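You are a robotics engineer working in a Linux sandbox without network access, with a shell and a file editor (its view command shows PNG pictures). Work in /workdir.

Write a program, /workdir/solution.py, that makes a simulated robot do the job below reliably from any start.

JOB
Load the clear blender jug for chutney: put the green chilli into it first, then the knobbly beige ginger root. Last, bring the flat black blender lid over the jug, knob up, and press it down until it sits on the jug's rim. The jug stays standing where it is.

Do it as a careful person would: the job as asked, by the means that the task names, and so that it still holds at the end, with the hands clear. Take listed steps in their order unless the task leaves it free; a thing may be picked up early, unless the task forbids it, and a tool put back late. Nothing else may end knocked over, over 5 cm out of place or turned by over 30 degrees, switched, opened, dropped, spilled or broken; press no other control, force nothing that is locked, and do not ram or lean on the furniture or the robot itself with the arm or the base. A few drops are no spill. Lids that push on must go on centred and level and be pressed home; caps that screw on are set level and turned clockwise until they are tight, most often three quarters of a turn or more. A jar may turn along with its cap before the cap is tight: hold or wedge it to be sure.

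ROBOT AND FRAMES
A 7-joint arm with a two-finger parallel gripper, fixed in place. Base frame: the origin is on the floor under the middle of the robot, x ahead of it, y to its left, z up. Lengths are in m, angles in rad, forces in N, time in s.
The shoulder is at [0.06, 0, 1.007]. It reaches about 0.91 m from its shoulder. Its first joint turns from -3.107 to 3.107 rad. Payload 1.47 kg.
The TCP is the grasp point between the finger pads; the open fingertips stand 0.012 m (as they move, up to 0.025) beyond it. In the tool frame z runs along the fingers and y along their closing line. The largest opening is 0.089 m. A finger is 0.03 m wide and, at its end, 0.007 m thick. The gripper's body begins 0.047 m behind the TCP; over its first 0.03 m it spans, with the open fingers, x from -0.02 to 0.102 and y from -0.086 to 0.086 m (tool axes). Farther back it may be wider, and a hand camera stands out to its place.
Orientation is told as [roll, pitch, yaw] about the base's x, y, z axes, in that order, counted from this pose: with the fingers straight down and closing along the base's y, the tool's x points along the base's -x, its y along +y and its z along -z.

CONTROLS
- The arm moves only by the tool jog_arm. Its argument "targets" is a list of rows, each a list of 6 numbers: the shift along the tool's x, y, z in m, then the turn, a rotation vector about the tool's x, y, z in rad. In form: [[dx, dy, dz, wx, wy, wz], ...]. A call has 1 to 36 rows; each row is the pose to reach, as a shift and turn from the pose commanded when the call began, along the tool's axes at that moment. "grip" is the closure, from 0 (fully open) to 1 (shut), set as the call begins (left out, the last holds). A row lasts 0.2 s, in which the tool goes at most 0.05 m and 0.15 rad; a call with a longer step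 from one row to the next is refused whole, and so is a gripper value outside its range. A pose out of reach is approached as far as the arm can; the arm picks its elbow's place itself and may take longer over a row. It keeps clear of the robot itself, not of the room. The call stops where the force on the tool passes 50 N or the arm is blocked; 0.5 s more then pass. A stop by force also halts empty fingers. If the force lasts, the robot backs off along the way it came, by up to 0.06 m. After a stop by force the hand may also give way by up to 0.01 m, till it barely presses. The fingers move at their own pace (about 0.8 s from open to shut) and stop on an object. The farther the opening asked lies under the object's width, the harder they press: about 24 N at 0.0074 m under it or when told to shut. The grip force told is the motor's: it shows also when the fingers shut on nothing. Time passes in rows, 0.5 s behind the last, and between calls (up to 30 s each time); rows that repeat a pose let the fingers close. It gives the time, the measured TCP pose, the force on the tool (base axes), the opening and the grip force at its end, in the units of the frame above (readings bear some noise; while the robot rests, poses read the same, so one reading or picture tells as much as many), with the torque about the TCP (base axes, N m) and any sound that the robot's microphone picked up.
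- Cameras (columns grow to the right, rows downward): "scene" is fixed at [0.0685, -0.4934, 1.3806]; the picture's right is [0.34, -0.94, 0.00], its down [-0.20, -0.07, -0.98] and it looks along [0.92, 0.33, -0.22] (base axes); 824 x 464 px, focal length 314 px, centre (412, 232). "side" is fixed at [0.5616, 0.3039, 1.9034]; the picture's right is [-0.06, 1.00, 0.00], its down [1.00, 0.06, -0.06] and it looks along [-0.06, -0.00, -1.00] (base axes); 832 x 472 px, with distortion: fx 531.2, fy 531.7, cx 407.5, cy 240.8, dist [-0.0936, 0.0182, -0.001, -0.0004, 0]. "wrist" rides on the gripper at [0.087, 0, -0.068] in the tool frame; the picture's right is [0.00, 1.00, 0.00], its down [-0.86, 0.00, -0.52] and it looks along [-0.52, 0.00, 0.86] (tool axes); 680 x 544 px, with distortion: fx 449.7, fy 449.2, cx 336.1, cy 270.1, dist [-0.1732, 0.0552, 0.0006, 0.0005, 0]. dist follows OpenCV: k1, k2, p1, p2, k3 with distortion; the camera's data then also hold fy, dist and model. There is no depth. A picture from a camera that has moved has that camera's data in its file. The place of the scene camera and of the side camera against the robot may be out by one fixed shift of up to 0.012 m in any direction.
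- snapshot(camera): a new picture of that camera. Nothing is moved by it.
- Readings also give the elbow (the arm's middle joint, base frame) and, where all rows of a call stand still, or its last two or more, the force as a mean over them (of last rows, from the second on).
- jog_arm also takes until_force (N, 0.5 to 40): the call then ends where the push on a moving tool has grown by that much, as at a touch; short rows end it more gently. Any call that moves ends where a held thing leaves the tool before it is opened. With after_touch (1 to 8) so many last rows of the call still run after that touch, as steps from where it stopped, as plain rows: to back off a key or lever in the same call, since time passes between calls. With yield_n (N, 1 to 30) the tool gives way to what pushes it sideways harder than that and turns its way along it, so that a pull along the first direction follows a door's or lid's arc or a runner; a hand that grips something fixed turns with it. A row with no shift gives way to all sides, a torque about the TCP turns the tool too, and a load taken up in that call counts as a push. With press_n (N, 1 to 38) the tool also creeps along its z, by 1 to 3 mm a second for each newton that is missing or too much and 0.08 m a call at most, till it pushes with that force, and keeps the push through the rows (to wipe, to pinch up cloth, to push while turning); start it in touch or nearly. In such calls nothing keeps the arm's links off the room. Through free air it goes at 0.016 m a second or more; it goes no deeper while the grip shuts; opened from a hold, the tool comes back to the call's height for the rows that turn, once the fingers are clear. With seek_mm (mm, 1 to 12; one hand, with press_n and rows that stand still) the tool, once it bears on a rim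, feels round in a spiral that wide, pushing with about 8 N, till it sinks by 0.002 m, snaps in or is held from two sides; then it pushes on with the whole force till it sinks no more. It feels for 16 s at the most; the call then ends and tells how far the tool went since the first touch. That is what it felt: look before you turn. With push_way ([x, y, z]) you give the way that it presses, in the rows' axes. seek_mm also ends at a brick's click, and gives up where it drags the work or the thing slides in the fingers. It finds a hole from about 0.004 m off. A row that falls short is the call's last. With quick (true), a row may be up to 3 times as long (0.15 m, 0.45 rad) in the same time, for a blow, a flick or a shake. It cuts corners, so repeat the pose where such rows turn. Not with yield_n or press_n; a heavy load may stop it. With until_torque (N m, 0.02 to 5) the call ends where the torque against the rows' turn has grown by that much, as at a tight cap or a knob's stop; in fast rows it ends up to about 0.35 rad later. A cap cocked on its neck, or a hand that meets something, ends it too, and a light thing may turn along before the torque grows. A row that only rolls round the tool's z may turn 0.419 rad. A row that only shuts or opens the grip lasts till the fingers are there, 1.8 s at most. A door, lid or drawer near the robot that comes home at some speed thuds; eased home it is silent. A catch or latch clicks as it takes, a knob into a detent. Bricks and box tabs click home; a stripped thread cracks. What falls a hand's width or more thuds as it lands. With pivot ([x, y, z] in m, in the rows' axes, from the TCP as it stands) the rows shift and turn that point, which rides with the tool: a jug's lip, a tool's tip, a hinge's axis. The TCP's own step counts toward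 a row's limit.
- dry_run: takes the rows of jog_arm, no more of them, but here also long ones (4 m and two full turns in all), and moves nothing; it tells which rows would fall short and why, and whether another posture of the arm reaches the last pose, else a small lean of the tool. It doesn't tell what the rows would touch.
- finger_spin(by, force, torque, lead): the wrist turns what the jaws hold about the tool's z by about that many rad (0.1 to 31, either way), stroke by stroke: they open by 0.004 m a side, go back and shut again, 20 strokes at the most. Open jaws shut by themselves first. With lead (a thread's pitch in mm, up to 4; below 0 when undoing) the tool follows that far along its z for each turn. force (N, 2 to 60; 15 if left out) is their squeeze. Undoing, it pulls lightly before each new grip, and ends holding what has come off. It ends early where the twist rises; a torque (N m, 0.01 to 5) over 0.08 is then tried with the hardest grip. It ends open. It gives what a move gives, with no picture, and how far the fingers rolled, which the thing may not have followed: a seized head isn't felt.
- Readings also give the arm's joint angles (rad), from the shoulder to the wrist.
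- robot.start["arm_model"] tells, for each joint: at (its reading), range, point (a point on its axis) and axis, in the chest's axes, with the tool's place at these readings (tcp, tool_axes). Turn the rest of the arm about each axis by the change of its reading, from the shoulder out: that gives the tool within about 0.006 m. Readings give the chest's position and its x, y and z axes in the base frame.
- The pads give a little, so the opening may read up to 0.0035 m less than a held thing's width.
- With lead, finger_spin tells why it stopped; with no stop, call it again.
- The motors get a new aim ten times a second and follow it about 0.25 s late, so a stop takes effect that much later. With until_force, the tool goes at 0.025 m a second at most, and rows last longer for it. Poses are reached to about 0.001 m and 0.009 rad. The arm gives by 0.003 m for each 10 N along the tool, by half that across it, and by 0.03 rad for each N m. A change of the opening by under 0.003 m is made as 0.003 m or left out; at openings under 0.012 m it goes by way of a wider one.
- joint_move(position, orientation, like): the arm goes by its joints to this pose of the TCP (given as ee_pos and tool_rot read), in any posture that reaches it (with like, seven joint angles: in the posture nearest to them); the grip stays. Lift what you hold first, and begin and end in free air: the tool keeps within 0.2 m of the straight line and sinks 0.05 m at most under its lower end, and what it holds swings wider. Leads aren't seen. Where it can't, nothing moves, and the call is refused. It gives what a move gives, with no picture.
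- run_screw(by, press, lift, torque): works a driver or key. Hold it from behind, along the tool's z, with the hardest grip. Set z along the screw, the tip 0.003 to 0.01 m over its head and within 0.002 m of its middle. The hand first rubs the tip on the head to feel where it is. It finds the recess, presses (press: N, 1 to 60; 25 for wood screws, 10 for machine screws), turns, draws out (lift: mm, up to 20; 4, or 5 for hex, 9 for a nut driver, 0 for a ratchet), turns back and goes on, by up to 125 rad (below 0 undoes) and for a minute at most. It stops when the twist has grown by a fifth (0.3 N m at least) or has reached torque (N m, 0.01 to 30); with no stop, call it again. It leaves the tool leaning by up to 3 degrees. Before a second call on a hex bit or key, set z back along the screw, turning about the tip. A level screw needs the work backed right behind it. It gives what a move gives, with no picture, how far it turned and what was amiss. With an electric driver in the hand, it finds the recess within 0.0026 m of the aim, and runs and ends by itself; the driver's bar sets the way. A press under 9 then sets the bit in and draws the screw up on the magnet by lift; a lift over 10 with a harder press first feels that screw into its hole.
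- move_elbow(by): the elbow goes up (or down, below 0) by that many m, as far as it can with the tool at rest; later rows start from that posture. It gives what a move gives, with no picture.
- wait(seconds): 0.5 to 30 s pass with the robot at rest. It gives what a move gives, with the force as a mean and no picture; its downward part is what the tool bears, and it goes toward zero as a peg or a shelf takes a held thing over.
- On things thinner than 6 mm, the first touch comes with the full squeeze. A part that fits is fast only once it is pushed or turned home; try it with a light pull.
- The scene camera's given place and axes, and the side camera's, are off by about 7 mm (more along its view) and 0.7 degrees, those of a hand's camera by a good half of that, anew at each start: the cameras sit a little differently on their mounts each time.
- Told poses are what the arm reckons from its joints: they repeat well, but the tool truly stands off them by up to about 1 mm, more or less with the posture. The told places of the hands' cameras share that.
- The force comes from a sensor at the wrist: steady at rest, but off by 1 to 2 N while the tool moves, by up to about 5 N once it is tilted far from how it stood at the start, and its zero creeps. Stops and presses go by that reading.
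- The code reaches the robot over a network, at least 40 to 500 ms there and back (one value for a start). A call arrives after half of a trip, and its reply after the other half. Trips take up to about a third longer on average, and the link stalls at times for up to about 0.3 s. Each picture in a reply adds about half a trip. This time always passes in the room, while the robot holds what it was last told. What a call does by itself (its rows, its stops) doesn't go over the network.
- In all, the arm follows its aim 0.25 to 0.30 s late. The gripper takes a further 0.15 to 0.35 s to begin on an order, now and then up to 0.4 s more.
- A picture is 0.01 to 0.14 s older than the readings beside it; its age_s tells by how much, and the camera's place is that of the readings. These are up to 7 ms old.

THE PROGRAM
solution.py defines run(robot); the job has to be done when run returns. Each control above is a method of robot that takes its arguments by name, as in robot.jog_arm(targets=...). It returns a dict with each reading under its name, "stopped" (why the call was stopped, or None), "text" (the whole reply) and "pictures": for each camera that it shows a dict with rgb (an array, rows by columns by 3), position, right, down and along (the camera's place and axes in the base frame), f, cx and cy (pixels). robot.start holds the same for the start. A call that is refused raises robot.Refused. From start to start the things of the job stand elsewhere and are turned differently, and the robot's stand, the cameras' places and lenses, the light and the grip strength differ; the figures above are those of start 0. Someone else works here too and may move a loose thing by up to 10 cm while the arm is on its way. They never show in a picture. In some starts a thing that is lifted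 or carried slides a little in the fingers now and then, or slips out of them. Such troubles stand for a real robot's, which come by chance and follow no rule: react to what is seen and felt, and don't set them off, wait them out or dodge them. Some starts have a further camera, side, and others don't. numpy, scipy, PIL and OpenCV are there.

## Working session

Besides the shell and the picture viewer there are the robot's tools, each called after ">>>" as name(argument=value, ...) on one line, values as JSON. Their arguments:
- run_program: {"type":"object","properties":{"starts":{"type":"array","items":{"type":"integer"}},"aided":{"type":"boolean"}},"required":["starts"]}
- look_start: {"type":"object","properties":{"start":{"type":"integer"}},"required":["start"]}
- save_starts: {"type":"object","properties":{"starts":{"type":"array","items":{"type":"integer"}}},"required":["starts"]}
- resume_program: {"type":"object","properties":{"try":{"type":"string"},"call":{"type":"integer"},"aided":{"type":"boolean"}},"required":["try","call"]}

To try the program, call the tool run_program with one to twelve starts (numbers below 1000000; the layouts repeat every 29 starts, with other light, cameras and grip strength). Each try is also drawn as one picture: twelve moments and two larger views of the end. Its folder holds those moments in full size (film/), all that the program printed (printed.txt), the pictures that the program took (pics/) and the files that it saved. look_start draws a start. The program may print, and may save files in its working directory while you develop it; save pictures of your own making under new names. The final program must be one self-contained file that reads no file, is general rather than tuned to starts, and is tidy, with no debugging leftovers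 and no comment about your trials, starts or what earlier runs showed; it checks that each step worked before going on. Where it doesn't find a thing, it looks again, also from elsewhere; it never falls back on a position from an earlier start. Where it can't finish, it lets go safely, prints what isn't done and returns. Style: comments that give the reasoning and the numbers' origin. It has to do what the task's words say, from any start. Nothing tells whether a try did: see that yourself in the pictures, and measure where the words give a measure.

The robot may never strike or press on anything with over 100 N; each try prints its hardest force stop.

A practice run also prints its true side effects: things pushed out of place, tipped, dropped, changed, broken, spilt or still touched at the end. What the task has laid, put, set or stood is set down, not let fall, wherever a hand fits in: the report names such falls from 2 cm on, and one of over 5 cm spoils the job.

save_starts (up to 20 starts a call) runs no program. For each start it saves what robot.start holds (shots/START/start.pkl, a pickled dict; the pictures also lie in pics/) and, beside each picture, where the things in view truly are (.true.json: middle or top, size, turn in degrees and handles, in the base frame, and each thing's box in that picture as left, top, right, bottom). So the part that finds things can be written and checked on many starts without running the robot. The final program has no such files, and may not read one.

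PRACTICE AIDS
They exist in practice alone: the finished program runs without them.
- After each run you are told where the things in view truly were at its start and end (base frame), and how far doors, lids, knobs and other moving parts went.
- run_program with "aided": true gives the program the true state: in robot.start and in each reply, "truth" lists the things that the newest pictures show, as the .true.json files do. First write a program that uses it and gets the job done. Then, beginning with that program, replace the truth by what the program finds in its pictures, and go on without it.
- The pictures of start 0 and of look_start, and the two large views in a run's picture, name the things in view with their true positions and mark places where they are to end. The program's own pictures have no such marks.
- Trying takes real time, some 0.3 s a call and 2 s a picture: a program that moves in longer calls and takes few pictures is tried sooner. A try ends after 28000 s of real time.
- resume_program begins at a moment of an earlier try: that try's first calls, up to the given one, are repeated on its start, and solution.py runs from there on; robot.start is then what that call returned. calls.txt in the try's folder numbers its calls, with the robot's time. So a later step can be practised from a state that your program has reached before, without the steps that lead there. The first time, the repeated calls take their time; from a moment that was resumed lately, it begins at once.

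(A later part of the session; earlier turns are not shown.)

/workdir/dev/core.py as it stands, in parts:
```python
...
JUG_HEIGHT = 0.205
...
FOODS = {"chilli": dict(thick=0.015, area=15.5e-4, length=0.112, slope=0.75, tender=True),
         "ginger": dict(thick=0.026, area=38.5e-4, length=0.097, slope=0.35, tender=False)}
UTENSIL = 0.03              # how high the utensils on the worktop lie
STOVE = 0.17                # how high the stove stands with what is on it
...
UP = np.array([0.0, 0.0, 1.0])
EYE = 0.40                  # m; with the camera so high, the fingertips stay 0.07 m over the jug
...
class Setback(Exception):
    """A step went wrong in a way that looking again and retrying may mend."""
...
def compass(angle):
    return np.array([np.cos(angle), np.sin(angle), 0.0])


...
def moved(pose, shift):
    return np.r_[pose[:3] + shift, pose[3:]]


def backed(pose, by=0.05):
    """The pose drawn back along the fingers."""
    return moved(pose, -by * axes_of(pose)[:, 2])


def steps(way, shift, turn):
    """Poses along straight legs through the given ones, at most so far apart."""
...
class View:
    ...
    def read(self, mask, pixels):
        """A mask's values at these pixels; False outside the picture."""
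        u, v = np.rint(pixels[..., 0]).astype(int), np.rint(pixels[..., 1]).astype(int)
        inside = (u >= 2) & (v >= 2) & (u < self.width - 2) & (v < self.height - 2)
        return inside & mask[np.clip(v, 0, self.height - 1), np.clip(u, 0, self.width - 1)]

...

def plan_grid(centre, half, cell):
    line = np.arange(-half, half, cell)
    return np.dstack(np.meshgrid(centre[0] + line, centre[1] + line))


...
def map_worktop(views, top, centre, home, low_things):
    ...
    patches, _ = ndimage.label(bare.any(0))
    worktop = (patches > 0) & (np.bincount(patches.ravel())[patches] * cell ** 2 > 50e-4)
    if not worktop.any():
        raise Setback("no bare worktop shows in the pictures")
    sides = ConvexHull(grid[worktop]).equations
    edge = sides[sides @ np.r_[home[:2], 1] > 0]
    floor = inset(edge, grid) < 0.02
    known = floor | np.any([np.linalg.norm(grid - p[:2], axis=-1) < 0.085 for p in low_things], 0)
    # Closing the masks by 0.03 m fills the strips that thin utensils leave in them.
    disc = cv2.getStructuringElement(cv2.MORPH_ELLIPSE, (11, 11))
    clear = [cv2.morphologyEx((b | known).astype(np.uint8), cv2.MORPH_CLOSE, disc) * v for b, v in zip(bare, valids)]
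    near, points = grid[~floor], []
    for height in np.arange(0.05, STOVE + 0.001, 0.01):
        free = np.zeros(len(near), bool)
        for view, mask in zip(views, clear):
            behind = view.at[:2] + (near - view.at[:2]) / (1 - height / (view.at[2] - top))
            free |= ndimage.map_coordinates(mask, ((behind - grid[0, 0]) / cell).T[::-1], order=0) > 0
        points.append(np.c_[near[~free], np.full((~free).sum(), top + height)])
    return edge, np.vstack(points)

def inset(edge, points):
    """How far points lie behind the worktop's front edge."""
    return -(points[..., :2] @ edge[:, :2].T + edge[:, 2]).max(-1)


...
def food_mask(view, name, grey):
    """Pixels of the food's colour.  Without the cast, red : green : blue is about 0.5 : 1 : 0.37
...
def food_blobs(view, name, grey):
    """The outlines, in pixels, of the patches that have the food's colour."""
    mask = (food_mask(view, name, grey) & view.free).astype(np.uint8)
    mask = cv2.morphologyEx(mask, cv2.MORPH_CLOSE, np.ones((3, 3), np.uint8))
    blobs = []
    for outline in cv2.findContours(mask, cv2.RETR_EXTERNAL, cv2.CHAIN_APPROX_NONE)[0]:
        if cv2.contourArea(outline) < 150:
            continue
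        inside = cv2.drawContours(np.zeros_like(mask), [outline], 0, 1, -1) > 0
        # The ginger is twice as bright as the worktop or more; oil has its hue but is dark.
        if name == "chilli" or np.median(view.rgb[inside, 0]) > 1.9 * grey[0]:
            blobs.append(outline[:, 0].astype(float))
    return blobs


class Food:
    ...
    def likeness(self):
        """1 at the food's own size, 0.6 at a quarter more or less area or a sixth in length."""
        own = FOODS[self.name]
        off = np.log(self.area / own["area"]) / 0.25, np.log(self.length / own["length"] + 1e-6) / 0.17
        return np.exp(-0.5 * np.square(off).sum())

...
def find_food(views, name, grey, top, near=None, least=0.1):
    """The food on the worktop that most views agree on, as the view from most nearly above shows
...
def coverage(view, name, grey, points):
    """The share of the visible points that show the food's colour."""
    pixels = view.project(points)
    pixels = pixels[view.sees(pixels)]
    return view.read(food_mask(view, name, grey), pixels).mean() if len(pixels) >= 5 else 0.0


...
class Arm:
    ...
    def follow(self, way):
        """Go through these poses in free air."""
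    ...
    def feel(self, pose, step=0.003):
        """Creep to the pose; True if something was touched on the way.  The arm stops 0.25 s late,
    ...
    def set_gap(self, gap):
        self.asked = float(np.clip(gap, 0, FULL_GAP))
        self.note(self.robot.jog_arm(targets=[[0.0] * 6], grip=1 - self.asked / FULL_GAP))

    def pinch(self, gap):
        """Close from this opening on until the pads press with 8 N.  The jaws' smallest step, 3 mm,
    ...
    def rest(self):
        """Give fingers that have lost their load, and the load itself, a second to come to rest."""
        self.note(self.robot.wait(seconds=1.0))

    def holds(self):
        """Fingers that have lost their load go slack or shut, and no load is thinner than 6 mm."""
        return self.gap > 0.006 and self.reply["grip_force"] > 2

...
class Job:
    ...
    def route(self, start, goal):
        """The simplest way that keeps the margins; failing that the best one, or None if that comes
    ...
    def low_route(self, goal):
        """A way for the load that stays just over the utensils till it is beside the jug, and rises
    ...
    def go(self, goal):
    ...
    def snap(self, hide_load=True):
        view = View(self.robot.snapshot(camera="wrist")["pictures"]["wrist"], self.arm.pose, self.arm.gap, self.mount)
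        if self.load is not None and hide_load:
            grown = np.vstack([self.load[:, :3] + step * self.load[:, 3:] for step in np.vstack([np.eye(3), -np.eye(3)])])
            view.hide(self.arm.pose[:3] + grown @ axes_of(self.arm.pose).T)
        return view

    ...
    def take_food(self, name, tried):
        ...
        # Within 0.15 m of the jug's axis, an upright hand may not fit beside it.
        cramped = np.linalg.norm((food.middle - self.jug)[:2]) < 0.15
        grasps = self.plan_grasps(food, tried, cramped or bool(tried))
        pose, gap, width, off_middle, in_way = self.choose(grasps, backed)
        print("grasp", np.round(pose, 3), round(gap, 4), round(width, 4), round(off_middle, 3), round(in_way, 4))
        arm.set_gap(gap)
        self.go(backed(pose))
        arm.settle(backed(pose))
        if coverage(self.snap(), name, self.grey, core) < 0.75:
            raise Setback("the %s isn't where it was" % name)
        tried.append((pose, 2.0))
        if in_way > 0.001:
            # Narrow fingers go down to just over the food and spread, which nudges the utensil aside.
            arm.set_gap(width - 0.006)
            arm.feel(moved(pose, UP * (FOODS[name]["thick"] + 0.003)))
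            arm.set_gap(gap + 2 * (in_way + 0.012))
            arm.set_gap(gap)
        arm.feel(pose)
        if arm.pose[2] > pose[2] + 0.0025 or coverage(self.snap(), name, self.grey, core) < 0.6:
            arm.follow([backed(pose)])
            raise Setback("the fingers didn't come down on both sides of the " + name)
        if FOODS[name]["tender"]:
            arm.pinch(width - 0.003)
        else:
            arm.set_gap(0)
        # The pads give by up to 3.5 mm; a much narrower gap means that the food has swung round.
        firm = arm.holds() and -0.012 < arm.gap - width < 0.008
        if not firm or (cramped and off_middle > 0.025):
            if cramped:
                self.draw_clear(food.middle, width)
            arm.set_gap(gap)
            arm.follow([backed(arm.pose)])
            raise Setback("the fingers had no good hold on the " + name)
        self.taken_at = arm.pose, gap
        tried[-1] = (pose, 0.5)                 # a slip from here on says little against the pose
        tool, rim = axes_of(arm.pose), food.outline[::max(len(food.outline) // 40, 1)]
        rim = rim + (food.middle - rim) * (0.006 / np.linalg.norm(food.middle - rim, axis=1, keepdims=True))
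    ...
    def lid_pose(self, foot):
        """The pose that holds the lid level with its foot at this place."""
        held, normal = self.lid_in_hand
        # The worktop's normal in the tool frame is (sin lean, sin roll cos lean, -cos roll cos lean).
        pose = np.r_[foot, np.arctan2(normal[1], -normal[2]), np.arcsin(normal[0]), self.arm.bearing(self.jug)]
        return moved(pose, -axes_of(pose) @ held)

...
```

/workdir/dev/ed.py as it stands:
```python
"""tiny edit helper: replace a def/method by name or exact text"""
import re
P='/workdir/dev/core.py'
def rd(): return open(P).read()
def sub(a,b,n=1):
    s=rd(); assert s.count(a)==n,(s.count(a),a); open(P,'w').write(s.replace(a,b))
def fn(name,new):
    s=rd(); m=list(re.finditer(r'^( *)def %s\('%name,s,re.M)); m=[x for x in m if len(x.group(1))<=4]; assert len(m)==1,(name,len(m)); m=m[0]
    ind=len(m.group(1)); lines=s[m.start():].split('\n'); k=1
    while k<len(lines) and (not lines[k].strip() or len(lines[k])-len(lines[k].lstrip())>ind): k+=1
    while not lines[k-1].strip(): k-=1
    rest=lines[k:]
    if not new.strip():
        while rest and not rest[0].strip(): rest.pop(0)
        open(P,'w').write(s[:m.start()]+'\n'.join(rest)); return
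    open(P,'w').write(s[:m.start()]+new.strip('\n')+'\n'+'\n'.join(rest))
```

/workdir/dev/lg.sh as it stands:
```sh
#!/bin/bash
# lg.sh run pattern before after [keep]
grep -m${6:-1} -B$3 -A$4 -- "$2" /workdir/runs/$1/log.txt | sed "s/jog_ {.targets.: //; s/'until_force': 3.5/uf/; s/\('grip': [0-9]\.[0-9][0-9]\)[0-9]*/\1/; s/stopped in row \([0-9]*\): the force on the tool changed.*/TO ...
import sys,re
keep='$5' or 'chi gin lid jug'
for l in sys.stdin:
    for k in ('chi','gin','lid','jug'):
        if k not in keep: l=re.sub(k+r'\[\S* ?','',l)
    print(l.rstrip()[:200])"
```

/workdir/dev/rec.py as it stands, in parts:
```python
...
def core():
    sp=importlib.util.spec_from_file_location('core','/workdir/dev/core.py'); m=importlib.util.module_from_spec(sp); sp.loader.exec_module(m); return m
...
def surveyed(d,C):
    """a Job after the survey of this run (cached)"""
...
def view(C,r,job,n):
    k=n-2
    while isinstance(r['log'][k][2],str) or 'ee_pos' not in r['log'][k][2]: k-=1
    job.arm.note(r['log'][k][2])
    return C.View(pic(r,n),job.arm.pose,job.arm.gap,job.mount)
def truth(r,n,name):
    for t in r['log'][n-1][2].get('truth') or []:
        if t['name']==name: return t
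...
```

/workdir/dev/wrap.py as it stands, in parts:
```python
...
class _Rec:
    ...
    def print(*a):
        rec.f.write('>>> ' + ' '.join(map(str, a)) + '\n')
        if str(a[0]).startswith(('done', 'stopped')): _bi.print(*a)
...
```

View /workdir/v/a.png

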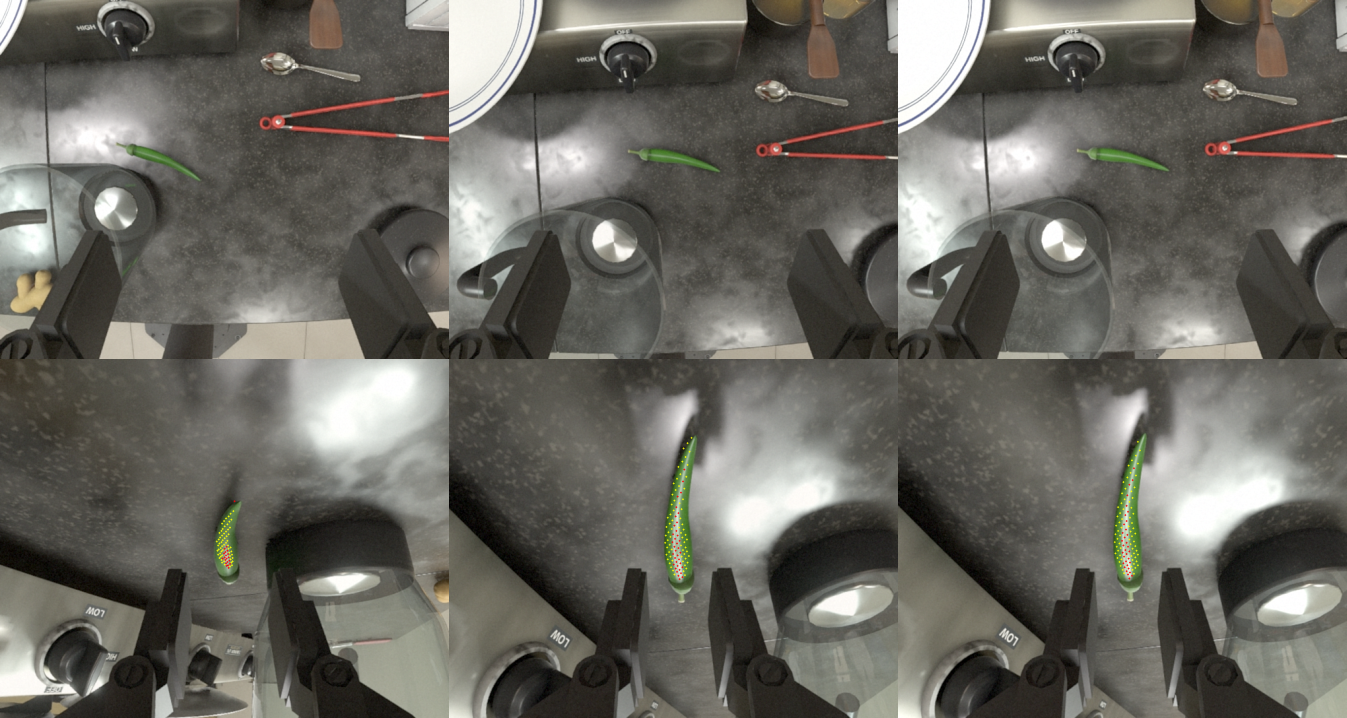

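```bash
cd /workdir/dev && cat > e3.py <<'EOF'
from ed import *
sub('''def plan_grid(centre, half, cell):''','''def bridged(mask, width):
    """The mask with all gaps filled that are narrower than so many pixels."""
    disc = cv2.getStructuringElement(cv2.MORPH_ELLIPSE, (int(width) | 1,) * 2)
    return cv2.morphologyEx(mask.astype(np.uint8), cv2.MORPH_CLOSE, disc)


def plan_grid(centre, half, cell):''')
sub('''    # Closing the masks by 0.03 m fills the strips that thin utensils leave in them.
    disc = cv2.getStructuringElement(cv2.MORPH_ELLIPSE, (11, 11))
    clear = [cv2.morphologyEx((b | known).astype(np.uint8), cv2.MORPH_CLOSE, disc) * v for b, v in zip(bare, valids)]
''','''    # Thin utensils, with what they hide, leave strips of up to 0.06 m in the masks.
    clear = [bridged(b | known, 0.063 / cell) * v for b, v in zip(bare, valids)]
''')
sub('''    mask = (food_mask(view, name, grey) & view.free).astype(np.uint8)
    mask = cv2.morphologyEx(mask, cv2.MORPH_CLOSE, np.ones((3, 3), np.uint8))
    blobs = []
''','''    mask, blobs = bridged(food_mask(view, name, grey) & view.free, GLOSS * view.K[0, 0] / EYE), []
''')
sub('''    return view.read(food_mask(view, name, grey), pixels).mean() if len(pixels) >= 5 else 0.0''',
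'''    mask = bridged(food_mask(view, name, grey), GLOSS * view.K[0, 0] / np.linalg.norm(points - view.at, axis=1).min())
    return view.read(mask > 0, pixels).mean() if len(pixels) >= 5 else 0.0''')
sub('''UTENSIL = 0.03 ''','''GLOSS = 0.007               # how wide a lamp's white reflection is on the chilli
UTENSIL = 0.03 ''')
sub('''        if coverage(self.snap(), name, self.grey, core) < 0.75:
            raise Setback("the %s isn't where it was" % name)
        tried.append((pose, 2.0))
''','''        tried.append((pose, 0.5))               # the food may just show poorly from here
        if coverage(self.snap(), name, self.grey, core) < 0.75:
            raise Setback("the %s isn't where it was" % name)
        tried[-1] = (pose, 2.0)
''')
sub('''        if FOODS[name]["tender"]:
            arm.pinch(width - 0.003)
        else:
            arm.set_gap(0)
        # The pads give by up to 3.5 mm; a much narrower gap means that the food has swung round.
        firm = arm.holds() and -0.012 < arm.gap - width < 0.008
        if not firm or (cramped and off_middle > 0.025):
''','''        # A hard pinch near one end would shoot the food at the jug.
        by_its_end = cramped and off_middle > 0.025
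        if FOODS[name]["tender"] or by_its_end:
            arm.pinch(width - 0.003)
        else:
            arm.set_gap(0)
        # The pads give by up to 3.5 mm; a much narrower gap means that the food has swung round.
        if by_its_end or not (arm.holds() and -0.012 < arm.gap - width < 0.008):
''')
EOF
python3 e3.py; python3 -c "
from rec import *
C=core(); r,job=surveyed('032_start21',C)
print(int(0.063/0.006)|1)
for n in (169,178,205,213,221,246,267,300):
    k=max(i for i in range(n-1) if r['log'][i][0]=='snapshot')+1
    v0=view(C,r,job,k); f=C.find_food([v0],'chilli',job.grey,job.top,None,0.003); v=view(C,r,job,n)
    print(n,[round(C.coverage(v,'chilli',job.grey,f.core()+s*C.compass(f.angle+1.57)),2) for s in (0,0.002,-0.002,0.005,-0.005,0.01)], round(f.area*1e4,1), round(f.likeness(),2))
"; grep -A8 "grasp \[0.573 0.47 " ../runs/032_start21/log.txt | sed "s/jog_ {.targets.: //; s/'until_force': 3.5/uf/; s/jug\[.*//; s/ q\[[^]]*\]//" | cut -c1-150; grep -B4 -A1 "left the tool" ../runs/032_start21/log.txt | sed "s/jog_ {.targets.: //; s/'until_force': 3.5/uf/; s/jug\[.*//; s/ q\[[^]]*\]//" | cut -c1-130 | head -30
```

```text
11
169 [np.float64(0.99), np.float64(0.97), np.float64(1.0), np.float64(0.65), np.float64(0.8), np.float64(0.19)] 11.9 0.57
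178 [np.float64(0.97), np.float64(0.94), np.float64(0.98), np.float64(0.64), np.float64(0.72), np.float64(0.16)] 12.7 0.69
205 [np.float64(1.0), np.float64(0.86), np.float64(1.0), np.float64(0.55), np.float64(0.72), np.float64(0.19)] 14.1 0.85
213 [np.float64(1.0), np.float64(0.9), np.float64(0.97), np.float64(0.6), np.float64(0.69), np.float64(0.18)] 14.0 0.83
221 [np.float64(0.99), np.float64(0.9), np.float64(0.96), np.float64(0.62), np.float64(0.66), np.float64(0.19)] 14.2 0.85
246 [np.float64(1.0), np.float64(0.9), np.float64(0.99), np.float64(0.6), np.float64(0.69), np.float64(0.19)] 14.0 0.84
267 [np.float64(1.0), np.float64(0.93), np.float64(0.98), np.float64(0.63), np.float64(0.69), np.float64(0.18)] 13.7 0.81
300 [np.float64(1.0), np.float64(0.88), np.float64(0.98), np.float64(0.6), np.float64(0.69), np.float64(0.18)] 14.3 0.87
>>> grasp [0.573 0.47  0.831 0.    0.45  2.11 ] 0.0382 0.0182 0.001 0.0
252 1,'grip': 0.5706822981498301} 504.9 [0.5377,0.4405,1.0998] [-0.002,0.487,-2.401] F[-0.2,0.0,-0.6] gap 0.0384   
253 20} 510.1 [0.5842,0.4511,0.8764] [0.003,0.45,-1.028] F[0.3,-0.4,2.2] gap 0.0384   
254 snap   chi[0.57,0.47,0.809]/121.0/162 
255 17,uf} 514.4 [0.5723,0.4707,0.8308] [0.002,0.45,-1.03] F[0.2,-0.1,2.1] gap 0.0384   
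256 snap   chi[0.57,0.47,0.809]/121.0/162 
257 1,'grip': 0.8291092644419649} 515.9 [0.5726,0.4705,0.8311] [-0.005,0.454,-1.033] F[0.1,-0.1,2.2] gap 0.0151   
258 1,'grip': 0.8639407251161222} 517.5 [0.5726,0.4703,0.8316] [-0.005,0.454,-1.033] F[-0.5,-1.2,3.6] gap 0.0123   
259 3} 518.4 [0.5836,0.4507,0.8746] [0.0,0.45,-1.04] F[0.1,-0.3,1.7] gap 0.0157 stopped in row 3: the held thing left the tool; the commanded pose is 
96 1,'grip': 0.8474244940652507} 165.1 [0.494,0.3755,0.8292] [-0.2,1.044,-2.468] F[-0.5,-1.2,-1.0] gap 0.0132   
97 1,'grip': 0.882255954739408} 166.5 [0.4939,0.3756,0.8294] [-0.2,1.044,-2.468] F[-0.7,-0.9,-0.6] gap 0.0104   
98 1,'grip': 0.9170874154135653} 168.4 [0.4939,0.3759,0.8304] [-0.203,1.046,-2.469] F[-0.3,-0.7,1.3] gap 0.0092   
99 1,'grip': 0.9519188760877226} 169.7 [0.4938,0.376,0.8304] [-0.206,1.047,-2.471] F[-0.6,-0.9,1.7] gap 0.0092   
100 3} 170.7 [0.4653,0.3418,0.8524] [-0.189,1.047,-2.457] F[-0.6,-1.2,-1.4] gap 0.0028 stopped in row 3: the held thing left the t
>>> a move was stopped: stopped in row 3: the held thing left the tool; the commanded pose is now the measured one
101 wait {'seconds': 1.0} 172.3 [0.4653,0.3418,0.8523] [-0.188,1.049,-2.457] F[-0.2,-0.9,-1.2] gap 0.0028   
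--
113 1,'grip': 0.7748222097150849} 196.3 [0.5344,0.3929,0.8344] [-0.204,-0.3,-2.808] F[0.3,-0.4,1.6] gap 0.0196   
114 1,'grip': 0.8096536703892422} 197.7 [0.5344,0.3929,0.8344] [-0.204,-0.3,-2.808] F[0.5,-0.4,1.5] gap 0.0165   
115 1,'grip': 0.8444851310633994} 199.1 [0.5344,0.3927,0.8348] [-0.204,-0.298,-2.808] F[0.9,-0.5,2.6] gap 0.0148   
116 1,'grip': 0.8793165917375567} 200.2 [0.535,0.3921,0.8351] [-0.202,-0.298,-2.81] F[0.9,-1.0,4.0] gap 0.014   
117 3} 201.8 [0.55,0.388,0.8784] [-0.201,-0.304,-2.81] F[0.0,0.0,1.7] gap 0.014 stopped in row 3: the held thing left the tool; th
>>> a move was stopped: stopped in row 3: the held thing left the tool; the commanded pose is now the measured one
118 wait {'seconds': 1.0} 203.5 [0.5499,0.3879,0.8783] [-0.201,-0.304,-2.81] F[0.4,-0.2,1.6] gap 0.0112   
--
130 1,'grip': 0.770419841370334} 225.8 [0.5296,0.3968,0.8323] [-0.101,-0.299,-2.834] F[0.4,0.1,1.6] gap 0.0199   
131 1,'grip': 0.8052513020444912} 227.2 [0.5296,0.3968,0.8323] [-0.101,-0.299,-2.834] F[0.6,-0.2,1.7] gap 0.0171   
132 1,'grip': 0.8400827627186486} 228.5 [0.5302,0.3969,0.8332] [-0.099,-0.297,-2.834] F[1.2,-0.2,3.1] gap 0.0151   
133 1,'grip': 0.8749142233928059} 229.8 [0.5295,0.3967,0.833] [-0.099,-0.295,-2.834] F[1.6,-0.4,3.8] gap 0.0148   
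134 3} 231.1 [0.5446,0.3964,0.8786] [-0.104,-0.304,-2.827] F[0.5,-0.1,1.2] gap 0.0137 stopped in row 3: the held thing left the to
>>> a move was stopped: stopped in row 3: the held thing left the tool; the commanded pose is now the measured one
135 wait {'seconds': 1.0} 232.8 [0.5446,0.3964,0.8786] [-0.104,-0.304,-2.827] F[0.7,0.1,1.2] gap 0.0109   
--
255 17,uf} 514.4 [0.5723,0.4707,0.8308] [0.002,0.45,-1.03] F[0.2,-0.1,2.1] gap 0.0384   
256 snap   chi[0.57,0.47,0.809]/121.0/162 
257 1,'grip': 0.8291092644419649} 515.9 [0.5726,0.4705,0.8311] [-0.005,0.454,-1.033] F[0.1,-0.1,2.2] gap 0.0151   
258 1,'grip': 0.8639407251161222} 517.5 [0.5726,0.4703,0.8316] [-0.005,0.454,-1.033] F[-0.5,-1.2,3.6] gap 0.0123   
259 3} 518.4 [0.5836,0.4507,0.8746] [0.0,0.45,-1.04] F[0.1,-0.3,1.7] gap 0.0157 stopped in row 3: the held thing left the tool; th
>>> a move was stopped: stopped in row 3: the held thing left the tool; the commanded pose is now the measured one
```

```bash
cd /workdir/dev && cat > e3.py <<'EOF'
from ed import *
sub('''        # A hard pinch near one end would shoot the food at the jug.
        by_its_end = cramped and off_middle > 0.025
        if FOODS[name]["tender"] or by_its_end:
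''','''        # A grip near one end, or with one finger raised, only serves to draw the food into the open.
        # It is a light one, as a hard one might shoot the food at the jug.
        makeshift = cramped and (off_middle > 0.025 or abs(pose[3]) > 0.05)
        if FOODS[name]["tender"] or makeshift:
''')
sub('if by_its_end or not','if makeshift or not')
EOF
python3 e3.py; cd ..; cat dev/core.py dev/hook_food.py dev/wrap.py > solution.py
```

```text
(no output)
```

>>> run_program(starts=[21,25,8], aided=true)

```text
start 21: the program ran to its end; ended at 761 s after 393 calls; force stops 0; side effects: none; picture: runs/033_start21/film.png
truly, at the start (base frame, m): chilli middle [0.418, 0.294, 0.81], turned -86.0 degrees; blender jug middle [0.424, 0.475, 0.903], turned 134.0 degrees; ginger root middle [0.238, 0.467, 0.814], turned -18.0 degrees; blender lid middle [0.679, 0.102, 0.819], turned -86.0 degrees
truly, at the end (base frame, m): chilli middle [0.46, 0.448, 0.854], turned 42.0 degrees; blender jug middle [0.424, 0.475, 0.903], turned 134.0 degrees; ginger root middle [0.429, 0.45, 0.847], turned 93.0 degrees; blender lid middle [0.679, 0.102, 0.819], turned -86.0 degrees; right burner knob middle [0.61, 0.575, 0.881], turned to 0.0 degrees (shut 0.0, open 170.0); middle burner knob middle [0.446, 0.739, 0.881], turned to 0.0 degrees (shut 0.0, open 170.0); dinner plate middle [0.51, 0.762, 0.922], turned -45.0 degrees
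truly, parts that move: right burner knob turns from 0 (shut) to 170 (open) degrees: 0 at the start, 0 to 0 on the way, 0 at the end; middle burner knob turns from 0 (shut) to 170 (open) degrees: 0 at the start, 0 to 0 on the way, 0 at the end; left pot cupboard door turns from 0 (shut) to 108 (open) degrees: 0 at the start, 0 to 0 on the way, 0 at the end; right pot cupboard door turns from 0 (shut) to 108 (open) degrees: 0 at the start, 0 to 0 on the way, 0 at the end; left burner knob turns from 0 (shut) to 170 (open) degrees: 0 at the start, 0 to 0 on the way, 0 at the end
done: the chilli and the ginger are in the jug and its lid is on

start 25: the program ran to its end; ended at 599 s after 319 calls; force stops 0; side effects: none; picture: runs/033_start25/film.png
truly, at the start (base frame, m): chilli middle [0.369, 0.252, 0.81], turned 157.0 degrees; blender jug middle [0.495, 0.324, 0.903], turned -50.0 degrees; ginger root middle [0.208, 0.434, 0.814], turned 11.0 degrees; blender lid middle [0.657, 0.038, 0.819], turned 74.0 degrees
truly, at the end (base frame, m): chilli middle [0.465, 0.345, 0.851], turned 24.0 degrees; blender jug middle [0.495, 0.321, 0.903], turned -48.0 degrees; ginger root middle [0.493, 0.335, 0.848], turned -110.0 degrees; blender lid middle [0.657, 0.038, 0.819], turned 74.0 degrees; right burner knob middle [0.574, 0.54, 0.881], turned to 0.0 degrees (shut 0.0, open 170.0); oil spoon middle [0.718, 0.364, 0.807], turned 127.0 degrees; tongs middle [0.736, 0.276, 0.815], turned -42.0 degrees
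truly, parts that move: right burner knob turns from 0 (shut) to 170 (open) degrees: 0 at the start, 0 to 0 on the way, 0 at the end; middle burner knob turns from 0 (shut) to 170 (open) degrees: 0 at the start, 0 to 0 on the way, 0 at the end; left pot cupboard door turns from 0 (shut) to 108 (open) degrees: 0 at the start, 0 to 0 on the way, 0 at the end; right pot cupboard door turns from 0 (shut) to 108 (open) degrees: 0 at the start, 0 to 0 on the way, 0 at the end; top right drawers drawer slides from 0 (shut) to 475 (open) mm: 0 at the start, 0 to 0 on the way, 0 at the end; spice rack drawer slides from 0 (shut) to 70 (open) mm: 0 at the start, 0 to 0 on the way, 0 at the end; left burner knob turns from 0 (shut) to 170 (open) degrees: 0 at the start, 0 to 0 on the way, 0 at the end
done: the chilli and the ginger are in the jug and its lid is on

start 8: the program ran to its end; ended at 678 s after 365 calls; force stops 0; side effects: none; picture: runs/033_start8/film.png
truly, at the start (base frame, m): chilli middle [0.395, 0.397, 0.81], turned -61.0 degrees; blender jug middle [0.59, 0.343, 0.903], turned -45.0 degrees; ginger root middle [0.276, 0.489, 0.814], turned -70.0 degrees; blender lid middle [0.718, 0.038, 0.819], turned 124.0 degrees
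truly, at the end (base frame, m): chilli middle [0.56, 0.375, 0.853], turned -108.0 degrees; blender jug middle [0.591, 0.343, 0.903], turned -45.0 degrees; ginger root middle [0.578, 0.361, 0.853], turned -167.0 degrees; blender lid middle [0.718, 0.038, 0.819], turned 124.0 degrees; right burner knob middle [0.61, 0.575, 0.881], turned to 0.0 degrees (shut 0.0, open 170.0); tongs middle [0.771, 0.311, 0.815], turned -42.0 degrees; oil spoon middle [0.753, 0.4, 0.807], turned 127.0 degrees; iron turner middle [0.789, 0.635, 0.968], turned -100.0 degrees; wooden spatula middle [0.835, 0.49, 0.869], turned -133.0 degrees; lid middle [0.908, 0.466, 0.94], turned -27.0 degrees
truly, parts that move: right burner knob turns from 0 (shut) to 170 (open) degrees: 0 at the start, 0 to 0 on the way, 0 at the end; middle burner knob turns from 0 (shut) to 170 (open) degrees: 0 at the start, 0 to 0 on the way, 0 at the end; left pot cupboard door turns from 0 (shut) to 108 (open) degrees: 0 at the start, 0 to 0 on the way, 0 at the end; right pot cupboard door turns from 0 (shut) to 108 (open) degrees: 0 at the start, 0 to 0 on the way, 0 at the end; left burner knob turns from 0 (shut) to 170 (open) degrees: 0 at the start, 0 to 0 on the way, 0 at the end
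done: the chilli and the ginger are in the jug and its lid is on
```

```bash
cd /workdir && cp dev/core.py dev/core_v5.py; for d in runs/033_*; do echo $d; grep '>>>' $d/log.txt | cut -c5-70 | grep -v -E "^(PLAN|grasp|DROP)" | sed 's/a move was stopped: stopped in row [0-9]*//' | sort | uniq -c; done; cat > dev/hook_lid.py <<'EOF'

# ---- dev hook: let the lid fall at chosen places on its way
_seat = Job.seat_lid
_cnt = [0]
def _seat_lid(self):
    arm = self.arm
    rng = np.random.default_rng(int(1e6 * abs(self.top)) + _cnt[0])
    _cnt[0] += 1
    if _cnt[0] > 4:
        return _seat(self)
    goal = self.lid_pose(self.jug + UP * (JUG_HEIGHT + 0.006))
    way = (arm.pose[2] < self.top + JUG_HEIGHT and self.low_route(goal)) or self.route(arm.pose, goal)
    poses = steps([arm.pose, *way], 0.01, 0.04)
    out = np.linalg.norm(poses[:, :2] - self.jug[:2], axis=1)
    ok = np.flatnonzero((out > 0.15) | (out < 0.05))
    k = ok[int(rng.uniform(0.1, 1) * len(ok))]
    arm.follow([*poses[2:k:3], poses[k]])
    arm.set_gap(0.07)
    print("DROP lid", np.round(arm.pose[:3] - self.jug, 3), round(out[k], 3), "inset", round(inset(self.edge, arm.pose), 2))
    raise Setback("test drop")
Job.seat_lid = _seat_lid
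_take = Job.take_lid
def _take_lid(self, foot, normal):
    t = self.robot.truth.get('blender lid'); j = self.robot.truth.get('blender jug')
    print("TAKE", np.round(foot, 3), np.round(normal, 2), t and (t['centre'], t['tilt']), j and j['centre'])
    return _take(self, foot, normal)
Job.take_lid = _take_lid
Job.put_in = lambda self, name: None
EOF
cat dev/core.py dev/hook_lid.py dev/wrap.py > solution.py
```

```text
runs/033_start21
      1 done: the chilli and the ginger are in the jug and its lid is on
      8 test drop
      1 the chilli is in the jug
      6 the fingers had no good hold on the chilli
      1 the ginger is in the jug
      1 the ginger isn't where it was
runs/033_start25
      1 : the held thing left the tool
      1 done: the chilli and the ginger are in the jug and its lid is on
      8 test drop
      1 the chilli is in the jug
      2 the fingers had no good hold on the ginger
      1 the ginger is in the jug
runs/033_start8
      1 done: the chilli and the ginger are in the jug and its lid is on
      1 looking for the chilli
      8 test drop
      1 the chilli is in the jug
      4 the fingers had no good hold on the chilli
      1 the ginger is in the jug
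```

>>> run_program(starts=[8,14,16,20], aided=true)

```text
start 8: the program ran to its end; ended at 184 s after 107 calls; force stops 0; side effects: none; picture: runs/034_start8/film.png
truly, at the start (base frame, m): chilli middle [0.395, 0.397, 0.81], turned -61.0 degrees; blender jug middle [0.59, 0.343, 0.903], turned -45.0 degrees; ginger root middle [0.276, 0.489, 0.814], turned -70.0 degrees; blender lid middle [0.718, 0.038, 0.819], turned 124.0 degrees
truly, at the end (base frame, m): chilli middle [0.395, 0.397, 0.81], turned -61.0 degrees; blender jug middle [0.59, 0.343, 0.903], turned -45.0 degrees; ginger root middle [0.276, 0.489, 0.814], turned -70.0 degrees; blender lid middle [0.572, 0.361, 1.012], turned -178.0 degrees; tongs middle [0.771, 0.311, 0.815], turned -42.0 degrees; oil spoon middle [0.753, 0.4, 0.807], turned 127.0 degrees; right burner knob middle [0.61, 0.575, 0.881], turned to 0.0 degrees (shut 0.0, open 170.0)
truly, parts that move: right burner knob turns from 0 (shut) to 170 (open) degrees: 0 at the start, 0 to 0 on the way, 0 at the end; middle burner knob turns from 0 (shut) to 170 (open) degrees: 0 at the start, 0 to 0 on the way, 0 at the end; top right drawers drawer slides from 0 (shut) to 475 (open) mm: 0 at the start, 0 to 0 on the way, 0 at the end; second right drawers drawer slides from 0 (shut) to 475 (open) mm: 0 at the start, 0 to 0 on the way, 0 at the end; right pot cupboard door turns from 0 (shut) to 108 (open) degrees: 0 at the start, 0 to 0 on the way, 0 at the end
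done: the chilli and the ginger are in the jug and its lid is on

start 14: the program ran to its end; ended at 172 s after 106 calls; force stops 0; side effects: none; picture: runs/034_start14/film.png
truly, at the start (base frame, m): chilli middle [0.544, 0.245, 0.81], turned -13.0 degrees; blender jug middle [0.467, 0.476, 0.903], turned 144.0 degrees; ginger root middle [0.169, 0.521, 0.814], turned -45.0 degrees; blender lid middle [0.67, 0.074, 0.819], turned 41.0 degrees
truly, at the end (base frame, m): chilli middle [0.515, 0.235, 0.807], turned -23.0 degrees; blender jug middle [0.467, 0.476, 0.903], turned 144.0 degrees; ginger root middle [0.169, 0.521, 0.814], turned -45.0 degrees; blender lid middle [0.487, 0.459, 1.012], turned 22.0 degrees; right burner knob middle [0.574, 0.611, 0.881], turned to 0.0 degrees (shut 0.0, open 170.0); tongs middle [0.736, 0.347, 0.815], turned -42.0 degrees; oil spoon middle [0.718, 0.435, 0.807], turned 127.0 degrees
truly, parts that move: right burner knob turns from 0 (shut) to 170 (open) degrees: 0 at the start, 0 to 0 on the way, 0 at the end; top right drawers drawer slides from 0 (shut) to 475 (open) mm: 0 at the start, 0 to 0 on the way, 0 at the end; second right drawers drawer slides from 0 (shut) to 475 (open) mm: 0 at the start, 0 to 0 on the way, 0 at the end; right pot cupboard door turns from 0 (shut) to 108 (open) degrees: 0 at the start, 0 to 0 on the way, 0 at the end; spice rack drawer slides from 0 (shut) to 70 (open) mm: 0 at the start, 0 to 0 on the way, 0 at the end
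done: the chilli and the ginger are in the jug and its lid is on

start 16: the program ran to its end; ended at 186 s after 115 calls; force stops 0; side effects: none; picture: runs/034_start16/film.png
truly, at the start (base frame, m): chilli middle [0.424, 0.215, 0.81], turned 0.0 degrees; blender jug middle [0.555, 0.308, 0.903], turned -45.0 degrees; ginger root middle [0.241, 0.448, 0.814], turned -35.0 degrees; blender lid middle [0.673, 0.092, 0.819], turned -60.0 degrees
truly, at the end (base frame, m): chilli middle [0.424, 0.215, 0.81], turned 0.0 degrees; blender jug middle [0.555, 0.308, 0.903], turned -45.0 degrees; ginger root middle [0.241, 0.448, 0.814], turned -35.0 degrees; blender lid middle [0.537, 0.325, 1.012], turned -110.0 degrees; tongs middle [0.741, 0.283, 0.815], turned -38.0 degrees; oil spoon middle [0.718, 0.364, 0.807], turned 127.0 degrees; right burner knob middle [0.575, 0.54, 0.881], turned to 0.0 degrees (shut 0.0, open 170.0)
truly, parts that move: right burner knob turns from 0 (shut) to 170 (open) degrees: 0 at the start, 0 to 0 on the way, 0 at the end; middle burner knob turns from 0 (shut) to 170 (open) degrees: 0 at the start, 0 to 0 on the way, 0 at the end; right pot cupboard door turns from 0 (shut) to 108 (open) degrees: 0 at the start, 0 to 0 on the way, 0 at the end; spice rack drawer slides from 0 (shut) to 70 (open) mm: 0 at the start, 0 to 0 on the way, 0 at the end
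done: the chilli and the ginger are in the jug and its lid is on

start 20: the program ran to its end; ended at 283 s after 151 calls; force stops 0; side effects: none; picture: runs/034_start20/film.png
truly, at the start (base frame, m): chilli middle [0.486, 0.14, 0.81], turned 158.0 degrees; blender jug middle [0.555, 0.308, 0.903], turned -45.0 degrees; ginger root middle [0.407, 0.441, 0.814], turned 72.0 degrees; blender lid middle [0.676, -0.028, 0.819], turned 46.0 degrees
truly, at the end (base frame, m): chilli middle [0.486, 0.14, 0.81], turned 158.0 degrees; blender jug middle [0.555, 0.308, 0.903], turned -45.0 degrees; ginger root middle [0.407, 0.441, 0.814], turned 72.0 degrees; blender lid middle [0.539, 0.326, 1.012], turned 49.0 degrees; tongs middle [0.736, 0.277, 0.815], turned -41.0 degrees; oil spoon middle [0.718, 0.364, 0.807], turned 127.0 degrees; right burner knob middle [0.574, 0.54, 0.881], turned to 0.0 degrees (shut 0.0, open 170.0)
truly, parts that move: right burner knob turns from 0 (shut) to 170 (open) degrees: 0 at the start, 0 to 0 on the way, 0 at the end; middle burner knob turns from 0 (shut) to 170 (open) degrees: 0 at the start, 0 to 0 on the way, 0 at the end; top right drawers drawer slides from 0 (shut) to 475 (open) mm: 0 at the start, 0 to 0 on the way, 0 at the end; second right drawers drawer slides from 0 (shut) to 475 (open) mm: 0 at the start, 0 to 0 on the way, 0 at the end; right pot cupboard door turns from 0 (shut) to 108 (open) degrees: 0 at the start, 0 to 0 on the way, 0 at the end
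done: the chilli and the ginger are in the jug and its lid is on
```

```bash
cd /workdir && for d in runs/034_*; do echo $d; grep '>>>' $d/log.txt | cut -c5-130 | grep -v -E "^(held lid|lid touch|test drop|done|pressed|lid match)" | sed 's/a move was stopped: stopped in row [0-9]*//'; done
```

```text
runs/034_start14
TAKE [0.669 0.075 0.8  ] [0. 0. 1.] ([0.67, 0.074, 0.819], 0) [0.467, 0.476, 0.903]
DROP lid [ 0.15  -0.235  0.102] 0.279 inset 0.16
TAKE [0.641 0.228 0.8  ] [0. 0. 1.] ([0.642, 0.227, 0.819], 0) [0.467, 0.476, 0.903]
DROP lid [ 0.133 -0.134  0.141] 0.19 inset 0.23
TAKE [0.616 0.33  0.8  ] [0. 0. 1.] ([0.617, 0.329, 0.825], 5) [0.467, 0.476, 0.903]
DROP lid [ 0.011 -0.015  0.26 ] 0.019 inset 0.22
lid on jug [ 0.0123 -0.0132  0.0096] [-0.16   0.125  0.979] 0.74
TAKE [0.498 0.45  1.003] [-0.16  0.13  0.98] ([0.496, 0.453, 1.02], 13) [0.467, 0.476, 0.903]
DROP lid [ 0.003 -0.001  0.274] 0.003 inset 0.23
lid on jug [ 0.0015 -0.0016  0.0009] [-0.033 -0.035  0.999] 0.75
lid on jug [ 0.0013 -0.0027  0.0018] [-0.028 -0.036  0.999] 0.75
the lid sits on the jug's rim
runs/034_start16
TAKE [0.673 0.091 0.8  ] [0. 0. 1.] ([0.673, 0.092, 0.819], 0) [0.555, 0.308, 0.903]
DROP lid [ 0.147 -0.165  0.197] 0.22 inset 0.2
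TAKE [0.684 0.158 0.8  ] [0. 0. 1.] ([0.684, 0.159, 0.819], 0) [0.555, 0.308, 0.903]
DROP lid [ 0.147 -0.167  0.168] 0.223 inset 0.2
TAKE [0.672 0.176 0.8  ] [0. 0. 1.] ([0.672, 0.177, 0.819], 0) [0.555, 0.308, 0.903]
DROP lid [ 0.152 -0.176  0.254] 0.233 inset 0.2
TAKE [0.686 0.153 0.8  ] [0. 0. 1.] ([0.686, 0.153, 0.819], 0) [0.555, 0.308, 0.903]
DROP lid [ 0.148 -0.172  0.169] 0.227 inset 0.2
TAKE [0.685 0.151 0.8  ] [0. 0. 1.] ([0.686, 0.151, 0.819], 0) [0.555, 0.308, 0.903]
the lid isn't where it was
TAKE [0.649 0.187 0.8  ] [0. 0. 1.] ([0.649, 0.188, 0.819], 0) [0.555, 0.308, 0.903]
lid stop True [6.46510308e-04 6.34905484e-05 1.88054333e-03]
lid on jug [0.0006 0.     0.0007] [ 0.009 -0.018  1.   ] 0.7
the lid sits on the jug's rim
runs/034_start20
TAKE [ 0.676 -0.028  0.801] [0. 0. 1.] ([0.676, -0.028, 0.819], 0) [0.555, 0.308, 0.903]
DROP lid [ 0.12  -0.185  0.149] 0.22 inset 0.17
TAKE [0.655 0.134 0.801] [0. 0. 1.] ([0.654, 0.134, 0.819], 0) [0.555, 0.308, 0.903]
DROP lid [ 0.15  -0.161  0.207] 0.22 inset 0.21
TAKE [0.681 0.171 0.801] [0. 0. 1.] ([0.68, 0.171, 0.819], 0) [0.555, 0.308, 0.903]
DROP lid [ 0.154 -0.171  0.103] 0.23 inset 0.2
TAKE [0.692 0.157 0.801] [0. 0. 1.] ([0.691, 0.157, 0.819], 0) [0.555, 0.308, 0.903]
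: the held thing left the tool; the commanded pose is now the measured one
: the held thing left the tool; the commanded pose is now the measured one
looking for the lid
TAKE [0.691 0.161 0.801] [0. 0. 1.] ([0.69, 0.162, 0.819], 0) [0.555, 0.308, 0.903]
: the held thing left the tool; the commanded pose is now the measured one
TAKE [0.686 0.166 0.801] [0. 0. 1.] ([0.686, 0.166, 0.819], 0) [0.555, 0.308, 0.903]
DROP lid [ 0.031 -0.034  0.267] 0.047 inset 0.21
lid on jug [ 0.0318 -0.0344  0.0129] [0.01  0.008 1.   ] 0.77
TAKE [0.569 0.291 1.007] [0.01 0.01 1.  ] ([0.568, 0.29, 1.025], 0) [0.555, 0.308, 0.903]
lid stop True [ 9.64647876e-05 -5.04076120e-04 -1.71301735e-04]
lid on jug [0.0021 0.0016 0.0007] [ 0.015 -0.008  1.   ] 0.73
the lid sits on the jug's rim
runs/034_start8
TAKE [0.719 0.038 0.801] [0. 0. 1.] ([0.718, 0.038, 0.819], 0) [0.59, 0.343, 0.903]
DROP lid [ 0.09  -0.201  0.226] 0.22 inset 0.14
TAKE [0.661 0.159 0.801] [0. 0. 1.] ([0.66, 0.159, 0.819], 0) [0.59, 0.343, 0.903]
DROP lid [ 0.088 -0.201  0.285] 0.22 inset 0.13
TAKE [0.66  0.151 0.801] [0. 0. 1.] ([0.659, 0.15, 0.819], 0) [0.59, 0.343, 0.903]
DROP lid [ 0.085 -0.207  0.102] 0.223 inset 0.13
TAKE [0.659 0.15  0.801] [0. 0. 1.] ([0.658, 0.149, 0.819], 0) [0.59, 0.343, 0.903]
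DROP lid [ 0.082 -0.204  0.142] 0.22 inset 0.13
TAKE [0.655 0.156 0.801] [0. 0. 1.] ([0.654, 0.156, 0.819], 0) [0.59, 0.343, 0.903]
lid stop True [7.67532644e-05 6.02999448e-04 1.93479924e-03]
lid on jug [0.     0.0005 0.0011] [0.024 0.001 1.   ] 0.74
the lid sits on the jug's rim
```

```bash
cd /workdir && dev/lg.sh 034_start20 "looking for the lid" 22 3 "lid" 1 | sed 's/ q\[[^]]*\]//' | cut -c1-150; dev/lg.sh 034_start14 "TAKE .0.616" 4 16 "lid" 1 | sed 's/ q\[[^]]*\]//' | cut -c1-150
```

```text
64 wait {'seconds': 1.0} 129.8 [0.6916,0.1545,0.9036] [0.0,0.248,-3.124] F[0.1,-0.3,-0.1] gap 0.0697
65 7} 132.1 [0.6478,0.1427,1.1006] [0.0,0.487,-2.897] F[0.1,-0.3,-0.2] gap 0.0697
66 1,'grip': 0.0} 133.9 [0.6477,0.1428,1.1002] [0.0,0.485,-2.899] F[0.1,-0.4,-0.2] gap 0.0888
67 snap   lid[0.691,0.157,0.819]/39.0/0
>>> lid match [ 6.92352213e-01  1.57242403e-01 -3.33066907e-16] 0.7009456103498285
>>> TAKE [0.692 0.157 0.801] [0. 0. 1.] ([0.691, 0.157, 0.819], 0) [0.555, 0.308, 0.903]
68 dry_ {'targets': 4} every row is in reach
69 1,'grip': 0.23} 138.2 [0.6477,0.1428,1.1002] [0.0,0.485,-2.899] F[0.0,-0.4,-0.2] gap 0.0675
70 7} 140.5 [0.6918,0.1579,0.9006] [-0.002,0.096,-2.899] F[0.2,-0.6,-0.1] gap 0.0675
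71 snap   lid[0.691,0.157,0.819]/39.0/0
72 2} 142.5 [0.6921,0.1564,0.8689] [-0.002,0.098,-2.899] F[0.2,-0.1,0.2] gap 0.0675
73 10,uf} 145.4 [0.6921,0.1568,0.8514] [-0.002,0.099,-2.899] F[-0.2,-0.5,0.3] gap 0.0675
>>> lid touch None [ 0.0004  0.0002  0.0006 -0.002  -0.001  -0.001 ]
74 1,'grip': 1.0} 147.7 [0.6917,0.1571,0.8515] [0.002,0.101,-2.899] F[0.3,-0.1,0.2] gap 0.0515
75 snap   lid[0.692,0.157,0.819]/39.0/0
>>> held lid [0.6932 0.1572 0.8025] [0.005 0.002 1.   ] 0.73 [-0.0035  0.0002  0.0489]
76 3} 150.7 [0.6917,0.1566,0.9009] [0.002,0.103,-2.899] F[0.0,-0.2,-0.3] gap 0.0409 stopped in row 3: the held thing left the tool; the commanded pose
>>> a move was stopped: stopped in row 3: the held thing left the tool; the commanded pose is now the measured one
77 wait {'seconds': 1.0} 152.5 [0.6916,0.1566,0.9006] [0.002,0.103,-2.899] F[0.1,-0.3,-0.1] gap 0.0
78 7} 153.7 [0.6893,0.1562,0.9079] [0.002,0.118,-2.899] F[0.1,-0.4,-0.6] gap 0.0 stopped in row 1: the held thing left the tool; the commanded pose is
>>> a move was stopped: stopped in row 1: the held thing left the tool; the commanded pose is now the measured one
79 wait {'seconds': 1.0} 155.5 [0.6893,0.156,0.9081] [0.001,0.12,-2.899] F[-0.2,-0.3,0.0] gap 0.0
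>>> looking for the lid
80 6} 157.7 [0.689,0.1564,1.0706] [0.001,0.12,-2.899] F[0.1,-0.8,0.0] gap 0.0
81 1,'grip': 0.0} 159.8 [0.6889,0.1565,1.0705] [0.001,0.12,-2.899] F[0.2,-0.3,0.2] gap 0.0888
82 join  162.2 [0.5301,-0.0958,1.2271] [-0.001,0.62,2.942] F[0.3,-0.4,0.0] gap 0.0888
50 6} 87.9 [0.5793,0.3053,1.0992] [0.002,0.485,-2.607] F[0.3,0.3,0.1] gap 0.0697
51 1,'grip': 0.0} 89.2 [0.5795,0.3052,1.0995] [0.002,0.485,-2.609] F[0.3,0.3,0.1] gap 0.0889
52 snap   lid[0.617,0.329,0.825]/54.0/5
>>> lid match [6.16374304e-01 3.29991945e-01 2.33146835e-15] 0.7606074484911831
>>> TAKE [0.616 0.33  0.8  ] [0. 0. 1.] ([0.617, 0.329, 0.825], 5) [0.467, 0.476, 0.903]
53 dry_ {'targets': 4} every row is in reach
54 1,'grip': 0.23} 92.6 [0.5795,0.3052,1.0995] [0.002,0.485,-2.609] F[0.3,0.0,0.1] gap 0.0676
55 7} 94.7 [0.6165,0.3308,0.9002] [-0.002,0.1,-2.604] F[0.0,0.6,0.1] gap 0.0676
56 snap   lid[0.617,0.329,0.825]/54.0/5
57 2} 95.9 [0.6151,0.3287,0.8681] [-0.002,0.1,-2.604] F[0.3,0.1,0.5] gap 0.0676
58 9,uf} 98.4 [0.6148,0.3283,0.851] [0.005,0.103,-2.611] F[0.0,0.3,-0.3] gap 0.0676
>>> lid touch None [-0.0003 -0.0007  0.0006  0.005   0.003  -0.0048]
59 1,'grip': 1.0} 100.4 [0.6161,0.3284,0.8534] [0.001,0.105,-2.613] F[-1.1,-2.0,4.9] gap 0.052
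60 snap   lid[0.62,0.329,0.825]/56.0/6
>>> held lid [0.6221 0.3317 0.8089] [-0.068 -0.042  0.997] 0.82 [0.0021 0.0002 0.045 ]
61 3} 102.4 [0.6155,0.3293,0.901] [0.003,0.105,-2.611] F[0.4,0.3,-0.8] gap 0.052
62 14} 105.9 [0.4956,0.4477,1.0592] [0.0,0.026,-2.344] F[0.5,0.0,-1.2] gap 0.052
63 1,'grip': 0.21} 107.2 [0.496,0.4477,1.0605] [0.0,0.03,-2.344] F[0.3,0.1,0.2] gap 0.0699
>>> DROP lid [ 0.011 -0.015  0.26 ] 0.019 inset 0.22
>>> test drop
64 wait {'seconds': 1.0} 108.8 [0.496,0.4477,1.0603] [0.0,0.028,-2.344] F[0.2,0.1,0.2] gap 0.0699
```

```bash
cd /workdir/dev && cat > e3.py <<'EOF'
from ed import *
fn('let_go','''
    def let_go(self):
        """Set a load down where it was taken from, or note where it fell."""
        arm = self.arm
        arm.rest()
        if self.load is None:
            return
        pose, gap = self.taken_at
        try:
            if arm.holds():
                self.go(moved(pose, 0.06 * UP))
                arm.feel(moved(pose, -0.004 * UP))
                arm.set_gap(gap)
                arm.follow([backed(pose)])
        except Setback as setback:
            print(setback)
            arm.rest()
        if not arm.holds():
            self.load, self.places[self.load_name] = None, np.r_[arm.pose[:2], self.top]
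            arm.set_gap(gap)                    # or the robot would stop the next move for the loss, too
''')
EOF
python3 e3.py; cd ..; cat dev/core.py dev/wrap.py > solution.py
```

```text
(no output)
```

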